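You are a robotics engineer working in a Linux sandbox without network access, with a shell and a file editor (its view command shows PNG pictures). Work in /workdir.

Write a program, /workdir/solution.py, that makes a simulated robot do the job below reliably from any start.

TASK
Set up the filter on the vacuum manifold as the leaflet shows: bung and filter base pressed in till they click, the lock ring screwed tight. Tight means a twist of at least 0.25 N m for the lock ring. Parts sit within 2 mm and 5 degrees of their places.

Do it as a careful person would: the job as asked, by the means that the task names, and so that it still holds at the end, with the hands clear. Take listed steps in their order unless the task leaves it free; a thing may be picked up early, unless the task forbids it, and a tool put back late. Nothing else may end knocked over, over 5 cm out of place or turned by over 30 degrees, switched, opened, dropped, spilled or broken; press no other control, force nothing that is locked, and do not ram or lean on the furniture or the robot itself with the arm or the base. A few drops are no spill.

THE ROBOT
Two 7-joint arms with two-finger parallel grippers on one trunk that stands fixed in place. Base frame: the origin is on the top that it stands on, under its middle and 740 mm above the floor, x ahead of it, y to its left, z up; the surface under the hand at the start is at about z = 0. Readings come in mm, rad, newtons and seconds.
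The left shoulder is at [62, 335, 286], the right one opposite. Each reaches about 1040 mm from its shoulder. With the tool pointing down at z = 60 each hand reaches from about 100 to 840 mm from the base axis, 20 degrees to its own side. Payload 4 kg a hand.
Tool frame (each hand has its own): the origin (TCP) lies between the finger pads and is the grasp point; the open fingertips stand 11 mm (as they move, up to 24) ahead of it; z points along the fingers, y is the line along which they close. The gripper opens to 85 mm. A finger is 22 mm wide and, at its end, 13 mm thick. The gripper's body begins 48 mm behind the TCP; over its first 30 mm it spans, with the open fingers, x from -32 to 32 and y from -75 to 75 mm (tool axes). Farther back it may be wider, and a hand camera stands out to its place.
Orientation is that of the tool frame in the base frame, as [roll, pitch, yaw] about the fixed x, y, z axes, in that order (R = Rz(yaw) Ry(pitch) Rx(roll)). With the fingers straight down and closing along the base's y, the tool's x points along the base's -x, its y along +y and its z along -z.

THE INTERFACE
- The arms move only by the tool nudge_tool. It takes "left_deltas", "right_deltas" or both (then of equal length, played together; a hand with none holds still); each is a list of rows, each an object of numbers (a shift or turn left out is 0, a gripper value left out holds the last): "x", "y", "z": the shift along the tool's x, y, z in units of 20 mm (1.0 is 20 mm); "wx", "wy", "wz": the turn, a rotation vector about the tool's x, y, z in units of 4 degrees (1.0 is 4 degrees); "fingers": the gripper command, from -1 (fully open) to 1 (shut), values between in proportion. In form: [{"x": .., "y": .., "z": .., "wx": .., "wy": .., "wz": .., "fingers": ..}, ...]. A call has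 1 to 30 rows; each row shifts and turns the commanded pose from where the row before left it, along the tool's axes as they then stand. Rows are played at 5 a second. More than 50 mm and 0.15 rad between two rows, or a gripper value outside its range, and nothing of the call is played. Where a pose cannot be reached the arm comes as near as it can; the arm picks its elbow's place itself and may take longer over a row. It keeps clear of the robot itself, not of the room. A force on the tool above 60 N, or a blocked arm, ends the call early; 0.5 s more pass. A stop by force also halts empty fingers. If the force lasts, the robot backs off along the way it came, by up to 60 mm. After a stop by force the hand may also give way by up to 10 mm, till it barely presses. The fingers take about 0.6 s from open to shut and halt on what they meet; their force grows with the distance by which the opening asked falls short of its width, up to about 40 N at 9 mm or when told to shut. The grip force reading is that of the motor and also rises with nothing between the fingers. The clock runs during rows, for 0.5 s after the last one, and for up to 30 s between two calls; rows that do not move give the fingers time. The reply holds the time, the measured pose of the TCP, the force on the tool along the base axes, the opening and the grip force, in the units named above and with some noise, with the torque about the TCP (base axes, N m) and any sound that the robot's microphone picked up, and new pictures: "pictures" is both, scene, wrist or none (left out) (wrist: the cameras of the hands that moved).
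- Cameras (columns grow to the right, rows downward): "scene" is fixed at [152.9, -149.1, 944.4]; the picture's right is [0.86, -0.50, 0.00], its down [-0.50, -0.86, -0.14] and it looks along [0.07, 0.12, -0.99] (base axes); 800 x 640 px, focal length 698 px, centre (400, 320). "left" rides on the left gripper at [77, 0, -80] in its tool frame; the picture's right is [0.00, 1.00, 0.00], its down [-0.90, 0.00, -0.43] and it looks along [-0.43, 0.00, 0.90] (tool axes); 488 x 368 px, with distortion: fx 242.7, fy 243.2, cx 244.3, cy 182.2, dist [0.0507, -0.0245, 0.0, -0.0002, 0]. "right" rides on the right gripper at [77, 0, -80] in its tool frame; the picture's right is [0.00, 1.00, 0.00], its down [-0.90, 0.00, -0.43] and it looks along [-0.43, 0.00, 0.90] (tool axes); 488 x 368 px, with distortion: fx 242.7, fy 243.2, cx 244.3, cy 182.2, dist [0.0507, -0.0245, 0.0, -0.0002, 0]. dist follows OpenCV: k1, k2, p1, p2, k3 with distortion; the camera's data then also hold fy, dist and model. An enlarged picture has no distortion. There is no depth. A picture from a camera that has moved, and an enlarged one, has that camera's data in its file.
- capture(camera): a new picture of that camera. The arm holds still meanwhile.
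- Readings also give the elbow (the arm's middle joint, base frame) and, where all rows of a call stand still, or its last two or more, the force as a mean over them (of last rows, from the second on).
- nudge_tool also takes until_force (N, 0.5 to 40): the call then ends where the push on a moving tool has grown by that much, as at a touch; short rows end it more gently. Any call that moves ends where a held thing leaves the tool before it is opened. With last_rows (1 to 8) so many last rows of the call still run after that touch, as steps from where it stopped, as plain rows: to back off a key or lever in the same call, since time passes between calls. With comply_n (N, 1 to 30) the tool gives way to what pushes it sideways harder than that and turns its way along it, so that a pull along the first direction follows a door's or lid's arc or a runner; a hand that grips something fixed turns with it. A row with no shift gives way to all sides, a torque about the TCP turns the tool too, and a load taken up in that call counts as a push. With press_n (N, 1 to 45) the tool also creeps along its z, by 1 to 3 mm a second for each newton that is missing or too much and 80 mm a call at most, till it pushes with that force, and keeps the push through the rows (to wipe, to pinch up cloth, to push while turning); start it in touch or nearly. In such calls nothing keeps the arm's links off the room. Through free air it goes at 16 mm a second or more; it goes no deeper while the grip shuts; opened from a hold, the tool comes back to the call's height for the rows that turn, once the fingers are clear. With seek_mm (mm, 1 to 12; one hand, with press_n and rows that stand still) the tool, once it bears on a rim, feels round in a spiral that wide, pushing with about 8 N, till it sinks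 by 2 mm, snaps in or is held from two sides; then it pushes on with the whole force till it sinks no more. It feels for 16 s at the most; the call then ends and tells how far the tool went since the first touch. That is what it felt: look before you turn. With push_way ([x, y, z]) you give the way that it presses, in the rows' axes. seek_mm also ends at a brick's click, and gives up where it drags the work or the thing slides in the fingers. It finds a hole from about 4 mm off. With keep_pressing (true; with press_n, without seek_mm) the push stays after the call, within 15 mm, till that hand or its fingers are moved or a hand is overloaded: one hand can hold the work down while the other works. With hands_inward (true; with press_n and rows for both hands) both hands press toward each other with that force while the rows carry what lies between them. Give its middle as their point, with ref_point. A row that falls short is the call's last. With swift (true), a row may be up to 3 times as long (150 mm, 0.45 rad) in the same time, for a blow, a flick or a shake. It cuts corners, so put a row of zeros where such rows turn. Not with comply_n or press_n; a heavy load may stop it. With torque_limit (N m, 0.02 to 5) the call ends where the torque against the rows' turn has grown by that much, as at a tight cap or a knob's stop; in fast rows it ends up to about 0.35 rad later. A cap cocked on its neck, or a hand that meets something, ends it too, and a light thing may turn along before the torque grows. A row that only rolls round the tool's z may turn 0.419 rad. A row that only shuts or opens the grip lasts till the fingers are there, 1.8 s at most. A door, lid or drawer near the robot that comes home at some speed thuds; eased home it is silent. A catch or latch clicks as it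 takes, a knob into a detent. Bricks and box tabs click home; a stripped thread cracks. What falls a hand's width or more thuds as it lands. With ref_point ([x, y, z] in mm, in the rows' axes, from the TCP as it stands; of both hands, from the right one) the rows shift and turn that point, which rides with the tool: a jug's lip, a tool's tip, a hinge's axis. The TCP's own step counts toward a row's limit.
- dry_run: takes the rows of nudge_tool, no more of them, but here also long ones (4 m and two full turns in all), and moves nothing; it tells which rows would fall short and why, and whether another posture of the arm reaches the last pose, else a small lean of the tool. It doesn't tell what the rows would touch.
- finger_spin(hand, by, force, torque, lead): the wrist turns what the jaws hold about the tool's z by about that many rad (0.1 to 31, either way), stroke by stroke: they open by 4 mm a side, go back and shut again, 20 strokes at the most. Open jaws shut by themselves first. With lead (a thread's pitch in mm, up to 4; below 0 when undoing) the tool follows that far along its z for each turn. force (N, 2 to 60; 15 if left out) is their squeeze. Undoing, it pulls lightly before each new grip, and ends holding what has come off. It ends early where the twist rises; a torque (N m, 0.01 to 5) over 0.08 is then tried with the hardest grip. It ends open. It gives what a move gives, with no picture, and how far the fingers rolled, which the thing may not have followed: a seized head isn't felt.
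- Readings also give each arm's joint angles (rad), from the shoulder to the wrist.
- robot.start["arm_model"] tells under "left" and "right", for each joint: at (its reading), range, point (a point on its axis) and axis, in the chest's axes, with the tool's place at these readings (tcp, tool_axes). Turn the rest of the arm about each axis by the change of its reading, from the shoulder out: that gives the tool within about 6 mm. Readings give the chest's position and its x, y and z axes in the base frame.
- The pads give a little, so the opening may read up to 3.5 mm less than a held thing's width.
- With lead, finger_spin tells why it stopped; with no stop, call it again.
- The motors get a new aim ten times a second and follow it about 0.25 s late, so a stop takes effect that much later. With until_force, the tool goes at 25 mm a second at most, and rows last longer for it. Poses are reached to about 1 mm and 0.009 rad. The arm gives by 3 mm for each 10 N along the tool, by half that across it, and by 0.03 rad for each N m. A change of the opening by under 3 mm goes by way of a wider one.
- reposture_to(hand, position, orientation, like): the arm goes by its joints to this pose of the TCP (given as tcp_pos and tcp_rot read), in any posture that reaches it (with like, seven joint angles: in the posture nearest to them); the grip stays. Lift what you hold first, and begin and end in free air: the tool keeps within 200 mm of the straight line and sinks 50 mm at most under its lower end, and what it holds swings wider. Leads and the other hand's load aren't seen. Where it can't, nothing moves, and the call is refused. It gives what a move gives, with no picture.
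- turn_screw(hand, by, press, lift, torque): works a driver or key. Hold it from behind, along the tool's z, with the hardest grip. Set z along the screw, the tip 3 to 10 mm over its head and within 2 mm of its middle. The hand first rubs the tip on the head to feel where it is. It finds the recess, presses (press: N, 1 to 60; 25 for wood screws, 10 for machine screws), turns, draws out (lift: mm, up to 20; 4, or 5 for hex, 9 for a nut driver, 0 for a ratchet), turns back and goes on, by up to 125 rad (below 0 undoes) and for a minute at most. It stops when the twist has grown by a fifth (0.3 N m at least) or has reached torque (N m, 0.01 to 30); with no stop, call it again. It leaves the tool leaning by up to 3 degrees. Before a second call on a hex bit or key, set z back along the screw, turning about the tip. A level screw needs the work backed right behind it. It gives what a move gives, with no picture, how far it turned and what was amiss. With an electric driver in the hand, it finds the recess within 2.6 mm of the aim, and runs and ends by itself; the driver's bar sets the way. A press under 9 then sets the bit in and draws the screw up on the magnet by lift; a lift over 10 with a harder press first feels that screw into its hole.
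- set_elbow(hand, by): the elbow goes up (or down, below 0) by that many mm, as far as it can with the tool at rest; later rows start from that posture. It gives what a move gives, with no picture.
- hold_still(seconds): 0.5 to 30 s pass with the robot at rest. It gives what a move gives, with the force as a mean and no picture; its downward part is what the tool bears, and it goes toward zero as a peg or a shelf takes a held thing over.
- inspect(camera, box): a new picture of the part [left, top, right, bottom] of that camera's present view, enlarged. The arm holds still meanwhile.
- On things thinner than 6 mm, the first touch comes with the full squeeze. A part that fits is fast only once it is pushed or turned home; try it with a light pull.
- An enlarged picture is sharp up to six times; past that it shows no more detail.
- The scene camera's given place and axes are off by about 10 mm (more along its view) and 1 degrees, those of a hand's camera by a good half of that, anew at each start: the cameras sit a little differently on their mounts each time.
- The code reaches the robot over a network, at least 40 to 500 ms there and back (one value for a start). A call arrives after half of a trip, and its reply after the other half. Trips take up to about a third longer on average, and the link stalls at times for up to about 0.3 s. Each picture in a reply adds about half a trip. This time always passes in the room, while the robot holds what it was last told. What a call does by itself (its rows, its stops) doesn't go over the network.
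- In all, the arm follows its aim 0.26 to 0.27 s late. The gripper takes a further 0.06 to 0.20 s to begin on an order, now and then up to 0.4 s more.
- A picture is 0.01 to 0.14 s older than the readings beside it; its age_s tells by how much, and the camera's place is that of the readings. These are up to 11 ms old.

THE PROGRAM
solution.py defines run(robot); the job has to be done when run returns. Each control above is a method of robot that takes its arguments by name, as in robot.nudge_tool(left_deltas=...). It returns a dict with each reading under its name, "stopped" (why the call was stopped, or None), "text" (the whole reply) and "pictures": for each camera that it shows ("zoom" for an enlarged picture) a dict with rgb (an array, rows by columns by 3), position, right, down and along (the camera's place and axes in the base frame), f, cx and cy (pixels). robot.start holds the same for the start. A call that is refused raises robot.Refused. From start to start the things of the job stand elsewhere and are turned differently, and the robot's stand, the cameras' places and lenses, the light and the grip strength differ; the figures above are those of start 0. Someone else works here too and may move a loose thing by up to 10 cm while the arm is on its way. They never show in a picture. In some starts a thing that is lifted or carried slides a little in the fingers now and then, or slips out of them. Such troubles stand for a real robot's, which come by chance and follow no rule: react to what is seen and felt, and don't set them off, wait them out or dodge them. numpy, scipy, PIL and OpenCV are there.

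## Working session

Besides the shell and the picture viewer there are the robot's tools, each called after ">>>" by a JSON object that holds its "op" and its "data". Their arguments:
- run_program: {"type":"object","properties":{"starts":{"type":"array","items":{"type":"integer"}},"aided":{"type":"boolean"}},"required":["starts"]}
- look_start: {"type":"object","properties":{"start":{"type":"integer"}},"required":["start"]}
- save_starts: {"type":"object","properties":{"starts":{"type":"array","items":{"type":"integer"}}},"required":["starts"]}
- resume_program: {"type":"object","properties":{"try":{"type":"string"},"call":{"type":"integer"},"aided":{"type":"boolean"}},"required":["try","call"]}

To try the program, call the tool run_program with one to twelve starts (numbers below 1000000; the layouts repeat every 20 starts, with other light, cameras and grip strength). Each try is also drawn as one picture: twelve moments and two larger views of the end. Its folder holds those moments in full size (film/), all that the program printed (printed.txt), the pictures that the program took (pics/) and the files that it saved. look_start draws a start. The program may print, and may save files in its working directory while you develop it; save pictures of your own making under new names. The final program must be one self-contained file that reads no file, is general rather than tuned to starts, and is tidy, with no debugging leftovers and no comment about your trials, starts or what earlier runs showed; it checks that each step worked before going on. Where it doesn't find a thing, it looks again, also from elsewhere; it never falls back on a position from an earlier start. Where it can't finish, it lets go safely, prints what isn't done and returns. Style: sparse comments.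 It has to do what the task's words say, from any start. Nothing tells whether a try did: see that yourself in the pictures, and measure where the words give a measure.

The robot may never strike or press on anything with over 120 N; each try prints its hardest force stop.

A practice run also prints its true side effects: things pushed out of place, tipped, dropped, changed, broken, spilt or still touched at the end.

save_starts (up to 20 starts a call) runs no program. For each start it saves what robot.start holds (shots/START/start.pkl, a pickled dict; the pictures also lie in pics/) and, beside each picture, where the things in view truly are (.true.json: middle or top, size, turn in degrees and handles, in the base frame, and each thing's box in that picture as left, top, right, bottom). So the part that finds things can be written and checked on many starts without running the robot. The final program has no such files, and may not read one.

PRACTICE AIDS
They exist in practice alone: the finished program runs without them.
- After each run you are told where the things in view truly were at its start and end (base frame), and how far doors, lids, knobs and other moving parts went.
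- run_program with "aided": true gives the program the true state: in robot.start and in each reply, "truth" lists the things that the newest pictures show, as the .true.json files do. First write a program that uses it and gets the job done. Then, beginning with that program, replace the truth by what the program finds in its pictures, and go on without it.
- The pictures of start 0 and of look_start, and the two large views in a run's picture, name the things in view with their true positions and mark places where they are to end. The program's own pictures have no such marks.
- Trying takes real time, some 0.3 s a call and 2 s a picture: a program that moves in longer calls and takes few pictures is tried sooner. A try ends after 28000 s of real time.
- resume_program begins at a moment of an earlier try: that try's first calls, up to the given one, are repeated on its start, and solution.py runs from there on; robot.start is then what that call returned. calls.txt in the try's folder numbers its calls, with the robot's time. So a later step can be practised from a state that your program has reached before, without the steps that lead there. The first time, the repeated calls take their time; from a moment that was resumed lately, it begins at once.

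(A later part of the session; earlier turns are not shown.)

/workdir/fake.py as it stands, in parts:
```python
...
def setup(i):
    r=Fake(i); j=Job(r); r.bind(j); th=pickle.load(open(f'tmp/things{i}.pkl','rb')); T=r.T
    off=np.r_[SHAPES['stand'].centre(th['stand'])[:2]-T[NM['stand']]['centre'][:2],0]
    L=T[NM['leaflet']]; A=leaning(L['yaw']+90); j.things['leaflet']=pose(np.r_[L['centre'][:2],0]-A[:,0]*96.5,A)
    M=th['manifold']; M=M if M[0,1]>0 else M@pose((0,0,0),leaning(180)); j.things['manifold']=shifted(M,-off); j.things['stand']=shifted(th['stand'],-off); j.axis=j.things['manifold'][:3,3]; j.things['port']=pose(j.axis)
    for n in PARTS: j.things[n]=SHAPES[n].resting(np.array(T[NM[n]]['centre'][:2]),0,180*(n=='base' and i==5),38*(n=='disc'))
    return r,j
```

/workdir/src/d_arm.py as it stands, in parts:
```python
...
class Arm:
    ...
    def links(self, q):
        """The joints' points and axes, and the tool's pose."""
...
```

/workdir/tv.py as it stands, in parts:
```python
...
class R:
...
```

>>> {"op": "run_program", "data": {"starts": [25,26,21,24,39,27], "aided": true}}

```text
start 25: the program ran to its end; ended at 813 s after 223 calls; force stops 0; side effects: none; picture: runs/037_start25/film.png
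truly, at the start (base frame, mm): sintered filter disc middle [171.0, -26.0, 42.0], turned -106.0 degrees; filter funnel middle [152.0, 163.0, 43.0], turned 57.0 degrees; rubber bung middle [425.0, 283.0, 15.0], turned 164.0 degrees; filter base middle [302.0, -65.0, 36.0], turned -156.0 degrees; lock ring middle [286.0, 227.0, 11.0], turned 170.0 degrees; test vial middle [605.0, 470.0, 31.0], turned -135.0 degrees; test vial middle [555.0, 421.0, 31.0], turned -135.0 degrees; black vial cap middle [562.0, 513.0, 7.0], turned -135.0 degrees; black vial cap middle [513.0, 463.0, 7.0], turned -135.0 degrees; test vial middle [506.0, 371.0, 31.0], turned -135.0 degrees; black vial cap middle [463.0, 414.0, 7.0], turned -135.0 degrees; filter leaflet middle [462.0, -98.0, 133.0], turned -140.0 degrees; clear case cover middle [627.0, 313.0, 52.0], turned -135.0 degrees; test kit case middle [771.0, 559.0, 16.0], turned -135.0 degrees; filter parts stand middle [204.0, -36.0, 19.0], turned -106.0 degrees
truly, at the end (base frame, mm): sintered filter disc middle [297.0, 85.0, 126.0], turned -76.0 degrees; filter funnel middle [110.0, 218.0, 43.0], turned 57.0 degrees; rubber bung middle [297.0, 85.0, 63.0], turned 179.0 degrees; filter base middle [297.0, 85.0, 90.0], turned -31.0 degrees; lock ring middle [286.0, 227.0, 11.0], turned 170.0 degrees; filter parts stand middle [204.0, -36.0, 19.0], turned -106.0 degrees; test vial middle [506.0, 371.0, 31.0], turned -135.0 degrees; test vial middle [555.0, 421.0, 31.0], turned -135.0 degrees; black vial cap middle [463.0, 414.0, 7.0], turned -135.0 degrees; black vial cap middle [513.0, 463.0, 7.0], turned -135.0 degrees; test vial middle [605.0, 470.0, 31.0], turned -135.0 degrees; clear case cover middle [627.0, 313.0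, 52.0], turned -135.0 degrees; black vial cap middle [562.0, 513.0, 7.0], turned -135.0 degrees
Trouble: the funnel isn't where it seemed to be.
Trouble: the right hand didn't get there.
Trouble: the right hand didn't get there.
Trouble: the right hand didn't get there.
Trouble: the right hand didn't get there.
Trouble: the right hand didn't get there.
Trouble: the right hand didn't get there.
Trouble: the right hand didn't get there.
Trouble: the right hand didn't get there.
Trouble: the right hand didn't get there.
Trouble: the right hand didn't get there.
Not done: the funnel isn't on; the ring isn't on; the ring isn't tight; the bung or the base isn't clicked in.
sounds ['snap', 'snap', 'pop'] calls 223 pics 55 cpu 329 time 813.2

start 26: the program ran to its end; ended at 957 s after 431 calls; force stops 0; side effects: none; picture: runs/037_start26/film.png
truly, at the start (base frame, mm): sintered filter disc middle [203.0, -233.0, 42.0], turned -72.0 degrees; filter funnel middle [54.0, 109.0, 43.0], turned -128.0 degrees; rubber bung middle [262.0, 192.0, 15.0], turned -25.0 degrees; filter base middle [347.0, -103.0, 36.0], turned 136.0 degrees; lock ring middle [346.0, 44.0, 11.0], turned 25.0 degrees; filter leaflet middle [514.0, 8.0, 133.0], turned -89.0 degrees; clear case cover middle [322.0, 365.0, 52.0], turned -90.0 degrees; filter parts stand middle [236.0, -222.0, 19.0], turned -72.0 degrees
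truly, at the end (base frame, mm): sintered filter disc middle [250.0, -30.0, 126.0], turned -59.0 degrees; filter funnel middle [250.0, -30.0, 169.0], turned -145.0 degrees; rubber bung middle [250.0, -30.0, 63.0], turned 16.0 degrees; filter base middle [250.0, -30.0, 90.0], turned 134.0 degrees; lock ring middle [250.0, -30.0, 126.0], turned 15.0 degrees; clear case cover middle [322.0, 365.0, 52.0], turned -90.0 degrees; kit leaflet middle [534.0, 640.0, 133.0], turned -90.0 degrees
Trouble: there is no free way for the hand.
The filter is set up.
sounds ['snap', 'snap', 'pop', 'snap'] calls 431 pics 44 cpu 162 time 957.0

start 21: the program ran to its end; ended at 987 s after 448 calls; force stops 0; side effects: none; picture: runs/037_start21/film.png
truly, at the start (base frame, mm): sintered filter disc middle [296.0, -148.0, 42.0], turned -85.0 degrees; filter funnel middle [393.0, 241.0, 43.0], turned 103.0 degrees; rubber bung middle [252.0, -29.0, 15.0], turned -166.0 degrees; filter base middle [114.0, 53.0, 36.0], turned -45.0 degrees; lock ring middle [102.0, -47.0, 11.0], turned 85.0 degrees; filter leaflet middle [575.0, -10.0, 133.0], turned -82.0 degrees; filter parts stand middle [331.0, -145.0, 19.0], turned -85.0 degrees; clear case cover middle [422.0, 465.0, 52.0], turned -90.0 degrees; test vial middle [295.0, 420.0, 31.0], turned -90.0 degrees; black vial cap middle [235.0, 420.0, 7.0], turned -90.0 degrees; test vial middle [295.0, 490.0, 31.0], turned -90.0 degrees
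truly, at the end (base frame, mm): sintered filter disc middle [350.0, 70.0, 126.0], turned -40.0 degrees; filter funnel middle [351.0, 70.0, 169.0], turned 84.0 degrees; rubber bung middle [350.0, 70.0, 63.0], turned 135.0 degrees; filter base middle [350.0, 70.0, 90.0], turned -60.0 degrees; lock ring middle [350.0, 70.0, 126.0], turned 77.0 degrees; clear case cover middle [422.0, 465.0, 52.0], turned -90.0 degrees; test vial middle [295.0, 420.0, 31.0], turned -90.0 degrees; test vial middle [295.0, 490.0, 31.0], turned -90.0 degrees; test vial middle [295.0, 560.0, 31.0], turned -90.0 degrees; black vial cap middle [235.0, 420.0, 7.0], turned -90.0 degrees; black vial cap middle [235.0, 490.0, 7.0], turned -90.0 degrees
Trouble: the disc slipped out of the fingers.
Trouble: the disc slipped out of the fingers.
The filter is set up.
sounds ['snap', 'snap', 'pop', 'thud', 'snap'] calls 448 pics 45 cpu 144 time 986.5

start 24: the program ran to its end; ended at 1077 s after 493 calls; force stops 0; side effects: none; picture: runs/037_start24/film.png
truly, at the start (base frame, mm): sintered filter disc middle [283.0, -17.0, 42.0], turned -79.0 degrees; filter funnel middle [122.0, 208.0, 43.0], turned 115.0 degrees; rubber bung middle [384.0, 95.0, 15.0], turned 115.0 degrees; filter base middle [398.0, 166.0, 36.0], turned 26.0 degrees; lock ring middle [374.0, -167.0, 11.0], turned -151.0 degrees; filter leaflet middle [563.0, 139.0, 133.0], turned -92.0 degrees; clear case cover middle [372.0, 515.0, 52.0], turned -90.0 degrees; filter parts stand middle [317.0, -10.0, 19.0], turned -79.0 degrees; test vial middle [245.0, 470.0, 31.0], turned -90.0 degrees; black vial cap middle [185.0, 470.0, 7.0], turned -90.0 degrees
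truly, at the end (base frame, mm): sintered filter disc middle [300.0, 120.0, 126.0], turned -64.0 degrees; filter funnel middle [300.0, 120.0, 169.0], turned 99.0 degrees; rubber bung middle [300.0, 120.0, 63.0], turned 161.0 degrees; filter base middle [300.0, 120.0, 90.0], turned 10.0 degrees; lock ring middle [300.0, 120.0, 126.0], turned -157.0 degrees; clear case cover middle [372.0, 515.0, 52.0], turned -90.0 degrees
Trouble: there is no free way for the hand.
The filter is set up.
sounds ['snap', 'snap', 'pop', 'snap'] calls 493 pics 44 cpu 173 time 1076.6

start 39: the program ran to its end; ended at 894 s after 409 calls; force stops 0; side effects: none; picture: runs/037_start39/film.png
truly, at the start (base frame, mm): sintered filter disc middle [241.0, -141.0, 42.0], turned -84.0 degrees; filter funnel middle [213.0, 33.0, 43.0], turned 97.0 degrees; rubber bung middle [219.0, 127.0, 15.0], turned -23.0 degrees; filter base middle [395.0, 105.0, 36.0], turned 77.0 degrees; lock ring middle [120.0, 19.0, 11.0], turned 73.0 degrees; filter leaflet middle [565.0, -5.0, 133.0], turned -88.0 degrees; filter parts stand middle [275.0, -137.0, 19.0], turned -84.0 degrees; clear case cover middle [372.0, 415.0, 52.0], turned -90.0 degrees; test vial middle [245.0, 370.0, 31.0], turned -90.0 degrees; test vial middle [245.0, 440.0, 31.0], turned -90.0 degrees; black vial cap middle [185.0, 370.0, 7.0], turned -90.0 degrees; test vial middle [245.0, 510.0, 31.0], turned -90.0 degrees; black vial cap middle [185.0, 440.0, 7.0], turned -90.0 degrees
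truly, at the end (base frame, mm): sintered filter disc middle [300.0, 20.0, 126.0], turned -70.0 degrees; filter funnel middle [301.0, 20.0, 169.0], turned 80.0 degrees; rubber bung middle [300.0, 20.0, 63.0], turned -54.0 degrees; filter base middle [300.0, 20.0, 90.0], turned 61.0 degrees; lock ring middle [300.0, 20.0, 126.0], turned 77.0 degrees; clear case cover middle [372.0, 415.0, 52.0], turned -90.0 degrees; test vial middle [245.0, 440.0, 31.0], turned -90.0 degrees; test vial middle [245.0, 510.0, 31.0], turned -90.0 degrees; test vial middle [245.0, 370.0, 31.0], turned -90.0 degrees; kit leaflet middle [584.0, 690.0, 133.0], turned -90.0 degrees
The filter is set up.
sounds ['snap', 'snap', 'pop', 'snap'] calls 409 pics 39 cpu 125 time 894.3

start 27: the program ran to its end; ended at 980 s after 425 calls; force stops 0; side effects: none; picture: runs/037_start27/film.png
truly, at the start (base frame, mm): sintered filter disc middle [297.0, -131.0, 42.0], turned -96.0 degrees; filter funnel middle [257.0, 187.0, 43.0], turned -166.0 degrees; rubber bung middle [212.0, 5.0, 15.0], turned 126.0 degrees; filter base middle [287.0, 65.0, 36.0], turned 90.0 degrees; lock ring middle [463.0, -56.0, 11.0], turned 102.0 degrees; filter parts stand middle [331.0, -135.0, 19.0], turned -96.0 degrees; filter leaflet middle [620.0, 22.0, 133.0], turned -92.0 degrees; clear case cover middle [422.0, 465.0, 52.0], turned -90.0 degrees; test vial middle [295.0, 420.0, 31.0], turned -90.0 degrees; black vial cap middle [235.0, 420.0, 7.0], turned -90.0 degrees; test vial middle [295.0, 490.0, 31.0], turned -90.0 degrees
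truly, at the end (base frame, mm): sintered filter disc middle [350.0, 70.0, 126.0], turned -68.0 degrees; filter funnel middle [350.0, 70.0, 169.0], turned 169.0 degrees; rubber bung middle [350.0, 70.0, 63.0], turned 44.0 degrees; filter base middle [350.0, 70.0, 90.0], turned 89.0 degrees; lock ring middle [350.0, 70.0, 126.0], turned 102.0 degrees; clear case cover middle [422.0, 465.0, 52.0], turned -90.0 degrees; test vial middle [295.0, 420.0, 31.0], turned -90.0 degrees; test vial middle [295.0, 490.0, 31.0], turned -90.0 degrees; test vial middle [295.0, 560.0, 31.0], turned -90.0 degrees; black vial cap middle [235.0, 420.0, 7.0], turned -90.0 degrees
Trouble: the ring isn't where it seemed to be.
The filter is set up.
sounds ['snap', 'snap', 'pop', 'snap'] calls 425 pics 43 cpu 136 time 979.4
```

```bash
cd /workdir; cat > lg.sh <<'E'
#!/bin/bash
# lg.sh RUN from_call to_call [all]
awk -v a=$2 -v b=$3 '{n=substr($1,2)+0} n>=a && n<=b' runs/$1/log.txt | if [ -z "$4" ]; then grep -v '^\[[^]]*\]  *\(shift\|fit\|search\)'; else cat; fi | cut -c1-${W:-190}
E
chmod +x lg.sh; grep -n 'FAILED' runs/037*/log.txt | cut -c1-140 | head -24; ./lg.sh 037_start25 170 216
```

```text
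runs/037_start21/log.txt:199:[123 294s cpu88] FAILED in put_on the disc slipped out of the fingers
runs/037_start21/log.txt:221:[137 328s cpu97] FAILED in take the disc slipped out of the fingers
runs/037_start24/log.txt:303:[218 445s cpu116] FAILED in plan there is no free way for the hand
runs/037_start24/log.txt:308:[222 471s cpu119] FAILED in plan there is no free way for the hand
runs/037_start24/log.txt:309:[222 471s cpu119] FAILED in take there is no free way for the hand
runs/037_start25/log.txt:192:[92 295s cpu118] FAILED in plan there is no free way for the hand
runs/037_start25/log.txt:295:[163 464s cpu157] FAILED in take the funnel isn't where it seemed to be
runs/037_start25/log.txt:318:[169 505s cpu179] FAILED in take the right hand didn't get there
runs/037_start25/log.txt:340:[175 539s cpu196] FAILED in take the right hand didn't get there
runs/037_start25/log.txt:362:[181 578s cpu217] FAILED in take the right hand didn't get there
runs/037_start25/log.txt:385:[187 619s cpu240] FAILED in take the right hand didn't get there
runs/037_start25/log.txt:407:[193 658s cpu262] FAILED in take the right hand didn't get there
runs/037_start25/log.txt:430:[199 698s cpu284] FAILED in take the right hand didn't get there
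runs/037_start25/log.txt:452:[205 724s cpu293] FAILED in take the right hand didn't get there
runs/037_start25/log.txt:472:[211 751s cpu301] FAILED in take the right hand didn't get there
runs/037_start25/log.txt:495:[217 787s cpu320] FAILED in take the right hand didn't get there
runs/037_start25/log.txt:517:[223 813s cpu329] FAILED in take the right hand didn't get there
runs/037_start26/log.txt:95:[42 149s cpu74] FAILED in plan there is no free way for the hand
runs/037_start26/log.txt:96:[42 149s cpu74] FAILED in take there is no free way for the hand
runs/037_start26/log.txt:215:[122 312s cpu108] FAILED in plan there is no free way for the hand
runs/037_start27/log.txt:286:[171 408s cpu108] FAILED in take the ring isn't where it seemed to be
[171 510s cpu192]   noticed ['stand', 'funnel', 'ring']
[171 510s cpu193]   plan right [336. 107. 176.] h30 t0 way [176] from q [ 0.27 -0.02 -0.02  1.56 -0.    1.61 -0.29] 1.2s
[173 527s cpu193]   sits disc True [-0.01  0.12  0.2 ] tilt 0.1 1.7s
[173 527s cpu194]   plan right [ 350. -240.  410.] h0 t0 way [410] from q [ 0.83  0.63 -0.3   1.43  0.2   1.1  -0.64] 0.4s
[174 532s cpu194] take funnel
[174 532s cpu196]   plan right [116. 218. 133.] h45 t0 way [133] from q [ 0.26 -0.03 -0.03  1.55 -0.01  1.62 -0.29] 1.9s
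[174 532s cpu196]   plan right [116. 218. 250.] h30 t0 way [250] from q [ 0.26 -0.03 -0.03  1.55 -0.01  1.62 -0.29] 0.4s
[175 539s cpu196]    ! ['right hand out of reach, approached as far as the arm can: row 19 (row 19: the arm would meet the other arm; short by 24.0 mm and 0.017 rad)']
[175 539s cpu196] FAILED in take the right hand didn't get there
[175 539s cpu196] === step; stack ['bung', 'base', 'disc'] ['snap', 'snap', 'pop']
[175 539s cpu197]   plan right [ 350. -240.  410.] h0 t0 way [410] from q [ 1.18  0.62 -0.5   1.23  0.29  1.36 -1.16] 0.6s
[177 545s cpu212]   noticed ['stand', 'funnel', 'ring']
[177 545s cpu213]   plan right [336. 107. 175.] h30 t0 way [175] from q [ 0.26 -0.02 -0.04  1.55  0.    1.61 -0.29] 1.6s
[179 566s cpu214]   sits disc True [-0.09  0.29  0.45] tilt 0.1 2.2s
[179 566s cpu214]   plan right [ 350. -240.  410.] h0 t0 way [410] from q [ 0.82  0.63 -0.31  1.44  0.2   1.09 -0.64] 0.5s
[180 571s cpu214] take funnel
[180 571s cpu216]   plan right [116. 218. 133.] h45 t0 way [133] from q [ 0.26 -0.03 -0.05  1.55  0.01  1.62 -0.31] 2.1s
[180 571s cpu217]   plan right [116. 218. 250.] h30 t0 way [250] from q [ 0.26 -0.03 -0.05  1.55  0.01  1.62 -0.31] 0.5s
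[181 578s cpu217]    ! ['right hand out of reach, approached as far as the arm can: row 18 (row 18: the arm would meet the other arm; short by 25.0 mm and 0.017 rad)']
[181 578s cpu217] FAILED in take the right hand didn't get there
[181 578s cpu217] === step; stack ['bung', 'base', 'disc'] ['snap', 'snap', 'pop']
[181 578s cpu218]   plan right [ 350. -240.  410.] h0 t0 way [410] from q [ 1.18  0.62 -0.5   1.22  0.29  1.37 -1.16] 0.6s
[183 583s cpu235]   noticed ['stand', 'funnel', 'ring']
[183 583s cpu236]   plan right [340.  97. 175.] h15 t0 way [175] from q [ 0.24 -0.03 -0.04  1.56 -0.01  1.61 -0.28] 1.6s
[185 606s cpu237]   sits disc True [-0.04  0.38  0.57] tilt 0.1 2.1s
[185 606s cpu237]   plan right [ 350. -240.  410.] h0 t0 way [410] from q [ 0.81  0.62 -0.28  1.47  0.18  1.08 -0.88] 0.5s
[186 612s cpu237] take funnel
[186 612s cpu240]   plan right [116. 218. 133.] h60 t0 way [133] from q [ 0.24 -0.03 -0.06  1.55  0.    1.61 -0.29] 2.5s
[186 612s cpu240]   plan right [116. 218. 250.] h30 t0 way [250] from q [ 0.24 -0.03 -0.06  1.55  0.    1.61 -0.29] 0.5s
[187 619s cpu240]    ! ['right hand out of reach, approached as far as the arm can: row 18 (row 18: the arm would meet the other arm; short by 26.0 mm and 0.017 rad)']
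[187 619s cpu240] FAILED in take the right hand didn't get there
[187 619s cpu240] === step; stack ['bung', 'base', 'disc'] ['snap', 'snap', 'pop']
[187 619s cpu241]   plan right [ 350. -240.  410.] h0 t0 way [410] from q [ 1.17  0.62 -0.51  1.22  0.29  1.37 -1.16] 0.7s
[189 624s cpu257]   noticed ['stand', 'funnel', 'ring']
[189 624s cpu258]   plan right [336. 107. 176.] h30 t0 way [176] from q [ 0.23 -0.02 -0.06  1.55 -0.01  1.61 -0.29] 1.7s
[191 646s cpu259]   sits disc True [-0.12  0.33  0.41] tilt 0.1 2.1s
[191 646s cpu259]   plan right [ 350. -240.  410.] h0 t0 way [410] from q [ 0.81  0.63 -0.33  1.45  0.21  1.1  -0.65] 0.4s
[192 651s cpu259] take funnel
[192 651s cpu261]   plan right [116. 218. 133.] h45 t0 way [133] from q [ 0.24 -0.03 -0.07  1.55  0.    1.62 -0.3 ] 2.2s
[192 651s cpu262]   plan right [116. 218. 250.] h30 t0 way [250] from q [ 0.24 -0.03 -0.07  1.55  0.    1.62 -0.3 ] 0.5s
[193 658s cpu262]    ! ['right hand out of reach, approached as far as the arm can: row 18 (row 18: the arm would meet the other arm; short by 26.0 mm and 0.017 rad)']
[193 658s cpu262] FAILED in take the right hand didn't get there
[193 658s cpu262] === step; stack ['bung', 'base', 'disc'] ['snap', 'snap', 'pop']
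[193 658s cpu263]   plan right [ 350. -240.  410.] h0 t0 way [410] from q [ 1.17  0.62 -0.52  1.23  0.29  1.36 -1.16] 0.7s
[195 664s cpu279]   noticed ['stand', 'funnel', 'ring']
[195 664s cpu280]   plan right [340.  97. 175.] h15 t0 way [175] from q [ 0.2  -0.02 -0.09  1.55 -0.01  1.61 -0.28] 1.4s
[197 686s cpu281]   sits disc True [-0.1   0.5   0.59] tilt 0.1 1.9s
[197 686s cpu281]   plan right [ 350. -240.  410.] h0 t0 way [410] from q [ 0.8   0.62 -0.31  1.47  0.21  1.09 -0.9 ] 0.6s
[198 691s cpu281] take funnel
[198 691s cpu284]   plan right [116. 218. 133.] h60 t0 way [133] from q [ 0.2  -0.02 -0.09  1.55 -0.    1.61 -0.29] 2.2s
[198 691s cpu284]   plan right [116. 218. 250.] h30 t0 way [250] from q [ 0.2  -0.02 -0.09  1.55 -0.    1.61 -0.29] 0.5s
[199 698s cpu284]    ! ['right hand out of reach, approached as far as the arm can: row 18 (row 18: the arm would meet the other arm; short by 25.0 mm and 0.017 rad)']
[199 698s cpu284] FAILED in take the right hand didn't get there
[199 698s cpu284] === step; stack ['bung', 'base', 'disc'] ['snap', 'snap', 'pop']
[199 698s cpu285]   plan right [ 350. -240.  410.] h0 t0 way [410] from q [ 1.14  0.63 -0.56  1.23  0.33  1.37 -1.19] 0.7s
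[201 703s cpu288]   noticed ['stand', 'funnel', 'ring']
[201 703s cpu289]   plan right [336. 107. 176.] h30 t0 way [176] from q [ 0.17 -0.02 -0.11  1.54 -0.01  1.61 -0.28] 1.2s
[203 712s cpu290]   sits disc True [-0.14  0.34  0.84] tilt 0.0 1.6s
[203 712s cpu290]   plan right [ 350. -240.  410.] h0 t0 way [410] from q [ 0.79  0.65 -0.37  1.43  0.24  1.11 -0.68] 0.5s
[204 718s cpu290] take funnel
[204 718s cpu292]   plan right [116. 218. 133.] h60 t0 way [133] from q [ 0.18 -0.02 -0.11  1.55 -0.    1.61 -0.29] 2.1s
[204 718s cpu293]   plan right [116. 218. 250.] h30 t0 way [250] from q [ 0.18 -0.02 -0.11  1.55 -0.    1.61 -0.29] 0.4s
[205 724s cpu293]    ! ['right hand out of reach, approached as far as the arm can: row 18 (row 18: the arm would meet the other arm; short by 26.0 mm and 0.017 rad)']
[205 724s cpu293] FAILED in take the right hand didn't get there
[205 724s cpu293] === step; stack ['bung', 'base', 'disc'] ['snap', 'snap', 'pop']
[205 724s cpu293]   plan right [ 350. -240.  410.] h0 t0 way [410] from q [ 1.14  0.63 -0.57  1.23  0.34  1.37 -1.19] 0.4s
[207 730s cpu298]   noticed ['stand', 'funnel', 'ring']
[207 730s cpu299]   plan right [336. 107. 176.] h30 t0 way [176] from q [ 0.16 -0.02 -0.13  1.55 -0.01  1.61 -0.28] 1.0s
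[209 740s cpu299]   sits disc True [-0.06  0.25  0.12] tilt 0.1 1.4s
[209 740s cpu300]   plan right [ 350. -240.  410.] h0 t0 way [410] from q [ 0.76  0.65 -0.41  1.44  0.27  1.11 -0.7 ] 0.4s
[210 745s cpu300] take funnel
[210 745s cpu301]   plan right [116. 218. 133.] h60 t0 way [133] from q [ 0.15 -0.02 -0.15  1.55 -0.    1.61 -0.29] 1.5s
[210 745s cpu301]   plan right [116. 218. 250.] h30 t0 way [250] from q [ 0.15 -0.02 -0.15  1.55 -0.    1.61 -0.29] 0.3s
[211 751s cpu301]    ! ['right hand out of reach, approached as far as the arm can: row 18 (row 18: the arm would meet the other arm; short by 24.0 mm and 0.017 rad)']
[211 751s cpu301] FAILED in take the right hand didn't get there
[211 751s cpu301] === step; stack ['bung', 'base', 'disc'] ['snap', 'snap', 'pop']
[211 751s cpu302]   plan right [ 350. -240.  410.] h0 t0 way [410] from q [ 1.13  0.64 -0.6   1.22  0.36  1.38 -1.2 ] 0.4s
[213 756s cpu316]   noticed ['stand', 'funnel', 'ring']
[213 756s cpu317]   plan right [340.  97. 175.] h15 t0 way [175] from q [ 0.13 -0.02 -0.16  1.54 -0.    1.62 -0.29] 1.0s
[215 776s cpu318]   sits disc True [-0.04  0.33  0.38] tilt 0.1 1.6s
[215 776s cpu318]   plan right [ 350. -240.  410.] h0 t0 way [410] from q [ 0.75  0.63 -0.4   1.47  0.27  1.09 -0.94] 0.4s
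[216 781s cpu318] take funnel
[216 781s cpu320]   plan right [116. 218. 133.] h60 t0 way [133] from q [ 0.11 -0.02 -0.18  1.55 -0.    1.61 -0.28] 1.5s
[216 781s cpu320]   plan right [116. 218. 250.] h30 t0 way [250] from q [ 0.11 -0.02 -0.18  1.55 -0.    1.61 -0.28] 0.3s
```

```bash
cd /workdir && W=170 ./lg.sh 037_start24 216 232 all | grep -v 'stand' | head -24; echo; W=170 ./lg.sh 037_start21 118 139 all | grep -v ' stand\| funnel\| ring'; echo;  W=170 ./lg.sh 037_start27 167 173 all | grep -v ' stand'
```

```text
[216 438s cpu102]    fit disc 0.64 [300.24 119.83 125.73] moved [ 0.26  0.05 -0.27] tilt 0.2 ([301.0, 121.0, 126.0], 0)
[216 438s cpu102]    fit disc 0.65 [300.22 119.81 125.78] moved [ 0.25  0.03 -2.22] tilt 0.1 ([301.0, 121.0, 126.0], 0)
[216 438s cpu102]    fit disc 0.28 [300.07 119.78 128.09] moved [ 0.09 -0.   -1.91] tilt 0.1 ([301.0, 121.0, 126.0], 0)
[216 438s cpu102]    fit disc 0.22 [299.87 119.81 130.38] moved [-0.1   0.03 -1.62] tilt 0.1 ([301.0, 121.0, 126.0], 0)
[216 438s cpu102]   sits disc True [ 0.26  0.03 -0.22] tilt 0.1 1.4s
[216 438s cpu102] === step; stack ['bung', 'base', 'disc'] ['snap', 'snap', 'pop']
[216 438s cpu103]   plan right [ 430. -440.  410.] h0 t0 way [410] from q [ 0.8   0.75 -0.61  1.31  0.44  1.21  0.14] 0.8s
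[218 445s cpu103]    fit funnel 0.57 [122.75 206.32  42.5 ] moved [-0.02  0.01  0.  ] tilt 0.0 ([122.0, 208.0, 43.0], 0)
[218 445s cpu105]    search funnel 0.57 [122.76 206.18  42.5 ] tilt 0 1.1s ([122.0, 208.0, 43.0], 0)
[218 445s cpu105]    search funnel 0.25 [294.7  152.37  48.5 ] tilt 180 0.6s ([122.0, 208.0, 43.0], 0)
[218 445s cpu113]    search funnel 0.39 [280.19 158.76  21.53] tilt 93 7.6s ([122.0, 208.0, 43.0], 0)
[218 445s cpu114]    search funnel 0.38 [278.21 158.83  27.53] tilt 93 1.4s ([122.0, 208.0, 43.0], 0)
[218 445s cpu115]    search funnel 0.22 [273.42  19.44  51.53] tilt 93 1.0s ([122.0, 208.0, 43.0], 0)
[218 445s cpu116]    fit ring 0.82 [ 375.78 -167.9    10.5 ] moved [ 0.54 -0.95  0.  ] tilt 0.0 ([374.0, -167.0, 11.0], 0)
[218 445s cpu116] take funnel
[218 445s cpu116] FAILED in plan there is no free way for the hand
[218 445s cpu117]   plan left [123. 206. 250.] h-45 t0 way [408, 'J', 250] from q [-2.65 -0.35 -1.92  1.31 -0.33  1.7   1.2 ] 1.3s
[222 471s cpu118]    fit funnel 0.66 [121.56 208.38  42.5 ] moved [-1.2  2.2  0. ] tilt 0.0 ([122.0, 208.0, 43.0], 0)
[222 471s cpu118]    search funnel 0.66 [121.55 208.39  42.5 ] tilt 0 0.7s ([122.0, 208.0, 43.0], 0)
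[222 471s cpu119]   noticed ['funnel']
[222 471s cpu119] FAILED in plan there is no free way for the hand
[222 471s cpu119] FAILED in take there is no free way for the hand
[222 471s cpu119] === step; stack ['bung', 'base', 'disc'] ['snap', 'snap', 'pop']
[222 471s cpu120]   plan left [430. 440. 410.] h0 t0 way [410] from q [-0.07 -0.54 -0.59  2.31 -0.3   1.3   0.41] 0.7s

[119 287s cpu87]   fingers left 0 -> 31.2 22.6 at [ 295.8 -147.8   65. ] F [-0.06 -0.09 -0.08] 0.0s
[121 290s cpu87] put_on left
[121 290s cpu88]   plan left [350.  70. 198.] h-15 t0 way [198, 198, 198] from q [ 0.84  0.76 -0.48  1.45  0.39  1.02 -0.62] 1.1s
[122 293s cpu88]    ! ['heard: thud', 'stopped in row 8 (left hand): the held thing left the tool; the commanded pose is now the measured one']
[123 294s cpu88]   fingers left 43 -> 43.0 0.0 at [314.5 -75.  196.9] F [-0.07  0.07 -0.01] 0.0s
[123 294s cpu88] FAILED in put_on the disc slipped out of the fingers
[123 294s cpu88] === step; stack ['bung', 'base'] ['snap', 'snap', 'pop', 'thud']
[123 294s cpu89]   plan left [430. 440. 410.] h0 t0 way [410] from q [ 0.7   0.55 -0.48  1.56  0.27  1.1  -0.63] 0.9s
[125 300s cpu91]    search disc 0.74 [322.78 -41.27   4.  ] tilt 0 0.5s ([322.0, -40.0, 4.0], 0)
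[125 300s cpu91]   noticed ['stand', 'disc', 'funnel', 'ring']
[125 300s cpu91] take disc
[125 300s cpu93]   plan left [323. -41.  56.] h-120 t0 way [412, 412, 56] from q [-0.28  0.17  0.01  1.33  0.    1.64  0.29] 2.3s
[125 300s cpu94]   plan left [323. -41. 250.] h-120 t0 way [250] from q [-0.28  0.17  0.01  1.33  0.    1.64  0.29] 0.8s
[127 310s cpu95]    fit disc 0.76 [321.37 -39.95   4.  ] moved [-1.41  1.32 -0.  ] tilt 0.0 ([322.0, -40.0, 4.0], 0)
[127 310s cpu95]    search disc 0.76 [321.37 -39.95   4.  ] tilt 0 0.3s ([322.0, -40.0, 4.0], 0)
[127 310s cpu95]   noticed ['stand', 'disc']
[127 310s cpu97]   plan left [321. -40.  56.] h-120 t0 way [56] from q [ 0.52  0.48 -0.66  1.53  0.31  1.23  0.86] 1.6s
[129 314s cpu97]    fit disc 0.70 [321.99 -40.32   4.  ] moved [ 0.62 -0.38  0.  ] tilt 0.0 ([322.0, -40.0, 4.0], 0)
[129 314s cpu97]    fit disc 0.70 [321.69 -40.78   5.08] moved [-0.31 -0.45  1.08] tilt 0.5 ([322.0, -40.0, 4.0], 0)
[129 314s cpu97]    fit disc 0.70 [321.66 -40.81   5.15] moved [-0.03 -0.03  0.08] tilt 0.4 ([322.0, -40.0, 4.0], 0)
[134 323s cpu97]   fingers left 0 -> 30.8 22.5 at [321.3 -39.5  26.4] F [-0.02  0.02  0.02] 0.0s
[136 326s cpu97]    ! ['stopped in row 4 (left hand): the held thing left the tool; the commanded pose is now the measured one']
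[137 328s cpu97]   fingers left 43 -> 42.9 0.1 at [320.7 -40.4  82. ] F [-0.11 -0.02  0.1 ] 0.0s
[137 328s cpu97] FAILED in take the disc slipped out of the fingers
[137 328s cpu97] === step; stack ['bung', 'base'] ['snap', 'snap', 'pop', 'thud']
[137 328s cpu98]   plan left [430. 440. 410.] h-30 t0 way [410, 410, 410] from q [ 0.6   0.7  -0.54  1.78  0.47  0.79  0.72] 0.9s

[167 395s cpu103]    fit ring 0.80 [460.62 -54.11  10.5 ] moved [-0.02  0.01 -0.  ] tilt 0.0 ([463.0, -56.0, 11.0], 0)
[167 395s cpu103]    search ring 0.81 [460.63 -54.12  10.5 ] tilt 0 0.8s ([463.0, -56.0, 11.0], 0)
[167 395s cpu103]   noticed ['stand', 'ring']
[167 395s cpu103] take ring
[167 395s cpu105]   plan right [461. -54.  69.] h30 t0 way [69] from q [-0.68  0.2  -0.51  1.32  0.1   1.64  0.19] 1.8s
[167 395s cpu106]   plan right [461. -54. 250.] h30 t0 way [250] from q [-0.68  0.2  -0.51  1.32  0.1   1.64  0.19] 0.3s
[169 403s cpu106]    fit ring 0.83 [462.6  -55.55  10.5 ] moved [ 1.97 -1.43  0.  ] tilt 0.0 ([463.0, -56.0, 11.0], 0)
[169 403s cpu107]    search ring 0.83 [462.62 -55.55  10.5 ] tilt 0 0.8s ([463.0, -56.0, 11.0], 0)
[169 403s cpu107]   noticed ['stand', 'ring']
[169 403s cpu108]   plan right [463. -56.  69.] h30 t0 way [69] from q [ 0.17  0.57 -0.73  1.42  0.38  1.29 -0.4 ] 1.2s
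[171 408s cpu108] FAILED in take the ring isn't where it seemed to be
[171 408s cpu108] === step; stack ['bung', 'base', 'disc', 'funnel'] ['snap', 'snap', 'pop']
[171 408s cpu109]   plan right [ 430. -440.  410.] h0 t0 way [410] from q [ 0.23  0.8  -0.59  1.66  0.56  0.86 -0.54] 0.7s
[173 414s cpu111]    search ring 0.84 [ 441.87 -118.73   10.5 ] tilt 0 0.8s ([444.0, -122.0, 11.0], 0)
[173 414s cpu111]   noticed ['stand', 'ring']
[173 414s cpu113]   plan left [393.  58. 256.] h-15 t0 way [256] from q [-0.02  0.16  0.35  1.36 -0.06  1.63  0.35] 1.7s
```

```bash
cd /workdir && ./lg.sh 037_start25 0 170 | grep 'plan left' | tail -3;  ./lg.sh 037_start24 222 232 | grep 'plan\|!' | head; ./lg.sh 037_start25 60 125 | grep -v 'fingers\|sink\|plan' | head -30; tail -3 runs/037_start25/calls.txt | cut -c1-300
```

```text
[136 405s cpu142]   plan left [297.  85. 198.] h-75 t0 way [198, 198, 198] from q [ 0.82  0.5  -0.61  2.01  0.41  0.76  0.15] 1.0s
[155 436s cpu143]   plan left [297.  40. 175.] h-90 t0 way [175] from q [ 0.36  0.26 -0.53  2.    0.16  0.92  0.33] 1.0s
[157 439s cpu145]   plan left [430. 440. 410.] h0 t0 way [410] from q [ 0.45  0.39 -0.57  1.93  0.26  0.91  0.42] 0.6s
[222 471s cpu119] FAILED in plan there is no free way for the hand
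[222 471s cpu120]   plan left [430. 440. 410.] h0 t0 way [410] from q [-0.07 -0.54 -0.59  2.31 -0.3   1.3   0.41] 0.7s
[224 478s cpu133]   plan left [343. 108. 175.] h-15 t0 way [175] from q [-0.36  0.18 -0.08  1.32  0.02  1.65  0.28] 1.6s
[226 494s cpu134]   plan left [430. 440. 410.] h0 t0 way [410] from q [ 0.3   0.34 -0.46  1.99  0.2   0.87 -0.62] 0.6s
[227 499s cpu136]   plan right [123. 206. 133.] h60 t0 way [133] from q [-0.35  0.17 -0.07  1.34  0.01  1.62  0.28] 1.9s
[227 499s cpu136]   plan right [123. 206. 250.] h45 t0 way [250] from q [-0.35  0.17 -0.07  1.34  0.01  1.62  0.28] 0.5s
[228 508s cpu136]    ! ['right hand out of reach, approached as far as the arm can: row 25 (row 25: the arm would meet the other arm; short by 4.0 mm and 0.0 rad)']
[229 508s cpu140]   plan right [122. 208. 133.] h30 t0 way [133] from q [ 1.08  0.69 -0.72  1.2   0.44  1.4  -0.98] 1.4s
[60 180s cpu71]    ! ["stopped in row 12 (left hand): the force on the tool changed by as much as was asked; the commanded pose now lies on the row's line, as far along as t"]
[63 185s cpu71]    ! ['heard: snap']
[65 188s cpu71] let_go left
[68 193s cpu71] === step; stack ['bung'] ['snap']
[70 198s cpu94]   noticed ['stand', 'base', 'disc', 'funnel', 'ring']
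[70 198s cpu94] take base
[72 227s cpu107]   noticed ['stand', 'base']
[81 255s cpu108] put_down right
[82 255s cpu111]   gauge base foot [-21.76  -0.   -24.07] -> [-21.76   0.   -24.07] turned 0.0
[87 284s cpu113]    ! ["stopped in row 12 (right hand): the force on the tool changed by as much as was asked; the commanded pose now lies on the row's line, as far along as "]
[87 284s cpu113] let_go right
[90 290s cpu113] === step; stack ['bung'] ['snap']
[92 295s cpu118]   noticed ['stand', 'base', 'disc', 'funnel', 'ring']
[92 295s cpu118] take base
[94 305s cpu129]   noticed ['base']
[103 331s cpu130] put_on left
[106 342s cpu135]   gauge base foot [-47.75   0.    42.21] -> [-47.79  -0.01  42.37] turned 0.1
[114 359s cpu135]    ! ["stopped in row 3 (left hand): the force on the tool changed by as much as was asked; the commanded pose now lies on the row's line, as far along as th"]
[117 364s cpu135]    ! ['heard: snap, pop']
[120 369s cpu135] let_go left
[123 374s cpu135] === step; stack ['bung', 'base'] ['snap', 'snap', 'pop']
[125 379s cpu137]   noticed ['stand', 'disc', 'funnel', 'ring']
[125 379s cpu137] take disc
221 801.2 s inspect
222 806.5 s nudge_tool
223 813.2 s nudge_tool
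```

View /workdir/runs/037_start25/film.png

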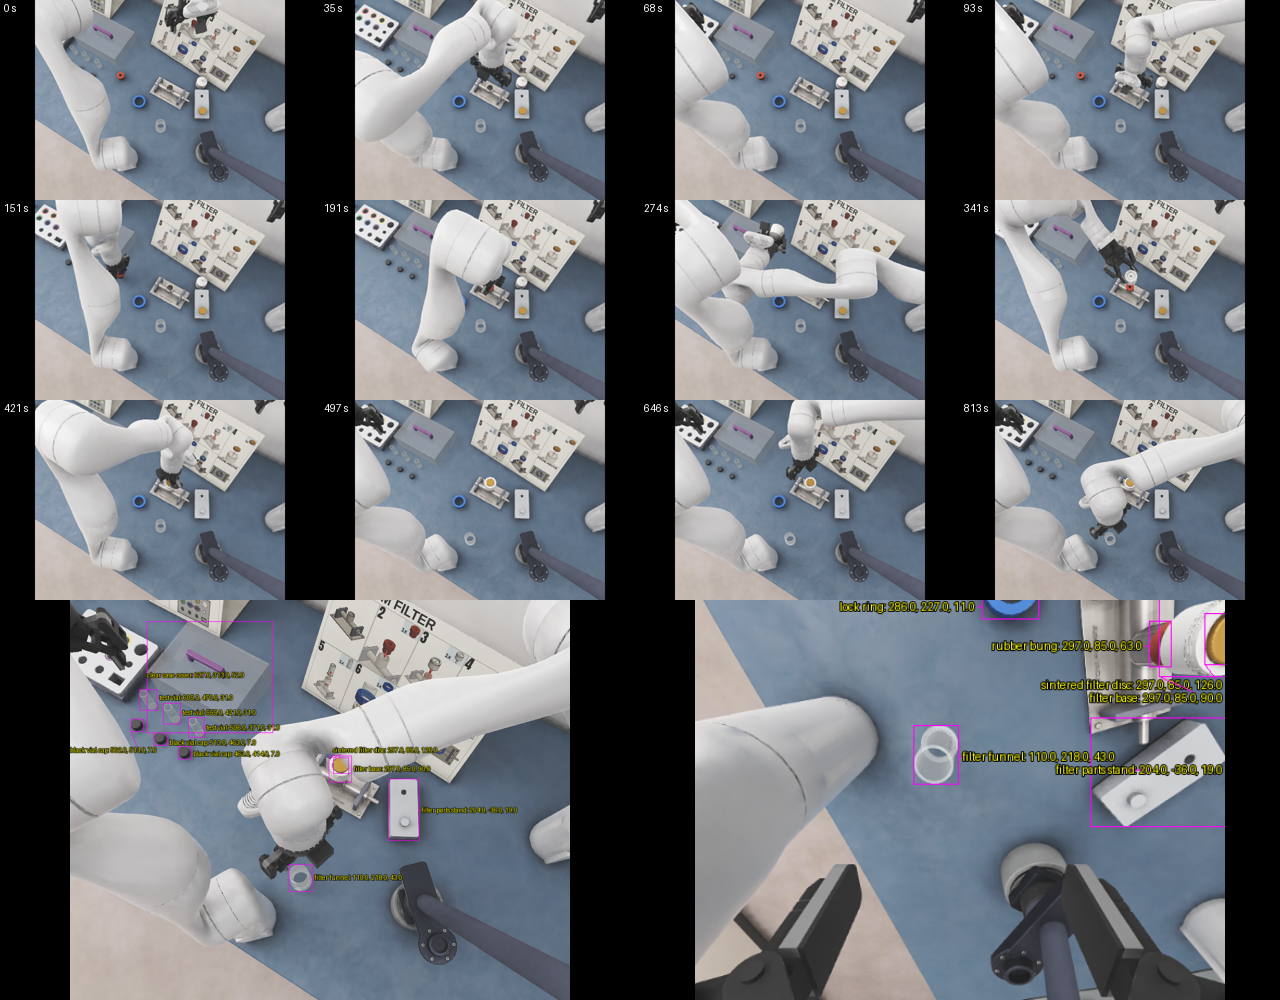

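```bash
cd /workdir && cat > t21.py <<'E'
from fake import *
for i,ql,qr in((4,[-0.36,0.18,-0.08,1.32,0.02,1.65,0.28],[1.08,0.69,-0.72,1.2,0.44,1.4,-0.98]),(5,[-0.2,0.17,0.1,1.33,0.0,1.65,0.28],[1.18,0.62,-0.5,1.23,0.29,1.36,-1.16])):
    r,j=setup(i); L,R=j.arms; pl,_,Tl=L.links(np.array(ql)); pr,_,Tr=R.links(np.array(qr)); print(pl.round(),Tl[:3,3],Tr[:3,3],R.ranges.T)
    def seg(a,b): return np.linspace(a,b,40)
    SL={'col':seg(pl[1]*(1,1,0),pl[1]),'up':seg(pl[1],pl[3]),'fore':seg(pl[3],pl[5])}; SR={'fore':seg(pr[3],pr[5]),'hand':seg(pr[5],Tr[:3,3])}
    for a in SL:
        for b in SR:
            d=cdist(SL[a],SR[b]); k=np.unravel_index(d.argmin(),d.shape); print(a,b,d.min().round(),k)
E
OMP_NUM_THREADS=1 python3 t21.py; grep -h 'out of reach\|leant\|meet' runs/037*/log.txt | cut -c1-200 | sort | uniq | grep -v 'row 18\|row 19' | head
```

```text
[[ 60. 330. 158.]
 [ 58. 335. 286.]
 [ 91. 354. 493.]
 [128. 361. 700.]
 [329. 413. 715.]
 [431. 442. 723.]
 [429. 443. 555.]] [428.16 443.26 413.1 ] [128.39 205.26 254.12] [[-3.05 -2.2  -3.05  0.03 -3.05 -2.04 -3.05]
 [ 3.05  2.2   3.05  2.53  3.05  2.04  3.05]]
col fore 315.0 (np.int64(39), np.int64(39))
col hand 148.0 (np.int64(35), np.int64(39))
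up fore 150.0 (np.int64(26), np.int64(39))
up hand 147.0 (np.int64(9), np.int64(23))
fore fore 208.0 (np.int64(0), np.int64(39))
fore hand 208.0 (np.int64(0), np.int64(0))
[[ 60. 330. 158.]
 [ 59. 335. 286.]
 [ 92. 349. 493.]
 [129. 350. 700.]
 [330. 404. 715.]
 [431. 435. 723.]
 [429. 437. 555.]] [427.11 439.33 413.36] [124.21 197.74 256.71] [[-3.05 -2.2  -3.05  0.03 -3.05 -2.04 -3.05]
 [ 3.05  2.2   3.05  2.53  3.05  2.04  3.05]]
col fore 319.0 (np.int64(39), np.int64(39))
col hand 152.0 (np.int64(35), np.int64(39))
up fore 148.0 (np.int64(26), np.int64(39))
up hand 148.0 (np.int64(19), np.int64(10))
fore fore 203.0 (np.int64(0), np.int64(39))
fore hand 203.0 (np.int64(0), np.int64(0))
[228 508s cpu136]    ! ['right hand out of reach, approached as far as the arm can: row 25 (row 25: the arm would meet the other arm; short by 4.0 mm and 0.0 rad)']
```

```bash
cd /workdir && for r in runs/037*; do echo $r $(grep 'gauge' $r/log.txt | sed 's/.*gauge \([a-z]*\) foot \[\(.*\)\] -> \[\(.*\)\] turned \(.*\)/\1 \2 \3 \4/' | awk '{printf "%s(%.1f,%.1f,%.1f,%s°) ",$1,$5-$2,$6-$3,$7-$4,$8}'); grep ' sink push' $r/log.txt | grep foot | sed 's/.*push \([^ ]*\) .*foot-axis \[\(.*\)\].*/   \1N \2/' | tr -s ' ' | tr '\n' '|'; echo; grep ' sits ' $r/log.txt | sed 's/.*sits \(.*\) tilt \([^ ]*\).*/\1 \2/' | tr -s ' ' | sort -u -k1,1 -k2,2 | tr '\n' '|'; echo; grep ' twist ' $r/log.txt | awk '{print $5}' | tail -16 | tr '\n' ' '; echo; done
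```

```text
runs/037_start21 bung(-0.1,-0.0,-0.1,0.3°) base(0.2,-0.1,0.4,0.1°) disc(0.1,0.1,-0.4,0.1°) funnel(-0.1,0.0,-0.1,0.0°) ring(0.3,0.0,-0.4,0.3°)
 10.5N -0.33 -0.14 48.11| 9.5N 0.09 0.02 55.57| 5.8N 0.49 -0.46 123.04| 5.5N 0.06 -0.01 126.52| 0.3N 0.53 1.05 131.14|
disc True [ 0. -0.11 0.47] 0.2|funnel True [0.09 0.11 0.51] 0.2|ring True [ 0. -0.11 0.27] 0.3|
-0.02 0.04 -0.03 0.12 0.24 0.26 0.32 0.23 0.26 0.26 0.33 0.34 0.29 0.36 0.42 0.46 
runs/037_start24 bung(-0.2,-0.1,-0.3,0.2°) base(0.1,0.0,0.3,0.1°) disc(0.1,-0.1,-1.3,0.1°) disc(0.0,0.0,-0.0,0.0°) disc(-0.1,-0.0,0.3,0.1°) funnel(0.0,-0.1,-0.9,0.3°) ring(0.6,-0.1,-0.5,0.4°)
 10.7N -0.33 0.27 48.11| 9.5N -0.66 0.49 53.67| 4.8N 0.65 0.39 124.08| 5.0N 0.36 0.41 124.02| 4.8N 0.4 0.2 124.12| 4.4N 0.7 0.8 124.32| 4.6N -0.86 0.08 124.02| 5.0N -0.86 0.81 124.12| 5.0N 0.35 0.35 124.12| 4.8N 0.06 0.7 124.12| 4.8N 0.82 0.36 123.85| 5.3N 0.72 1.16 123.75| 4.8N -0.02 0.68 126.68| 0.1N -0.26 0.24 132.01|
disc True [ 0.26 0.03 -0.22] 0.1|funnel True [-0.17 0.14 1.01] 0.3|ring True [ 0.32 0.05 -0.06] 0.2|
0.01 0.01 0.01 0.03 0.03 0.01 0.03 0.01 0.01 -0.01 -0.01 0.08 0.29 0.41 0.25 0.44 
runs/037_start25 bung(-0.3,-0.1,0.4,0.2°) base(0.0,0.0,0.0,0.0°) base(-0.0,-0.0,0.2,0.1°) disc(-0.1,-0.1,0.3,0.1°)
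 8.3N -0.53 -0.23 47.6 | 1.6N 133.17 112.76 24.37| 9.2N 0.03 0.06 54.56| 5.9N 0.34 -0.01 122. |
disc True [-0.39 -0.09 -0.33] 0.1|

runs/037_start26 bung(-0.2,-0.1,0.5,0.3°) base(0.2,0.1,-0.5,0.0°) disc(0.1,0.1,0.3,0.2°) funnel(-0.2,-0.1,0.1,0.2°) ring(0.2,0.2,-0.3,0.2°)
 12.9N -0.07 -0.08 47.52| 10.8N -0.7 0.32 54.52| 4.6N -0.2 -0.18 122.75| 3.5N 0.34 0.34 126.02| -0.1N -0.19 -0.08 131.89|
disc True [ 0.12 -0.09 0.33] 0.2|funnel True [ 0.3 -0.11 -0.44] 0.4|ring True [-0.2 0.18 0.41] 0.2|
0.02 0.03 0.04 0.07 -0.02 0.02 0.01 0.01 0.11 0.32 0.17 0.33 0.29 0.46 0.24 0.47 
runs/037_start27 bung(-0.7,-0.1,0.9,0.2°) base(0.3,0.0,-0.2,0.0°) disc(-0.0,0.1,-0.5,0.1°) funnel(-0.3,0.0,0.3,0.0°) ring(-0.3,0.0,0.3,0.2°)
 8.0N -0.82 0.17 47.38| 8.8N 0.16 0.23 54.24| 5.4N 0.5 -0.19 122.6 | 5.1N -0.07 -0.2 126.02| 0.0N -0.08 0.24 132.04|
disc True [ 0.31 -0.13 0.03] 0.2|funnel True [-0.12 -0.27 -0.01] 0.2|ring True [-0.09 0.12 0.1 ] 0.1|
0.02 0.05 0.03 0.06 0.07 -0.01 0.19 0.02 0.09 0.24 0.21 0.34 0.41 0.16 0.16 0.51 
runs/037_start39 bung(-0.7,0.1,1.2,0.1°) base(0.2,0.1,0.3,0.0°) disc(-0.4,0.0,0.5,0.1°) funnel(-0.7,0.1,0.7,0.0°) ring(-0.3,0.1,0.2,0.1°)
 8.3N -0.02 -0.73 46.79| 8.3N 0.43 -0.44 54.03| 3.6N 0.21 0.38 122.32| 5.1N 0.2 0.36 125.48| 0.2N -0.66 -0.38 132.01|
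disc True [ 0.18 0.2 -0.2 ] 0.1|funnel True [-0.13 0.28 -1.26] 0.2|ring True [-0.17 0.18 -0.55] 0.1|
0.03 0.03 -0.03 0.01 0.01 -0.04 0.01 0.06 0.10 0.12 0.35 0.26 0.27 0.40 0.34 0.50 
```

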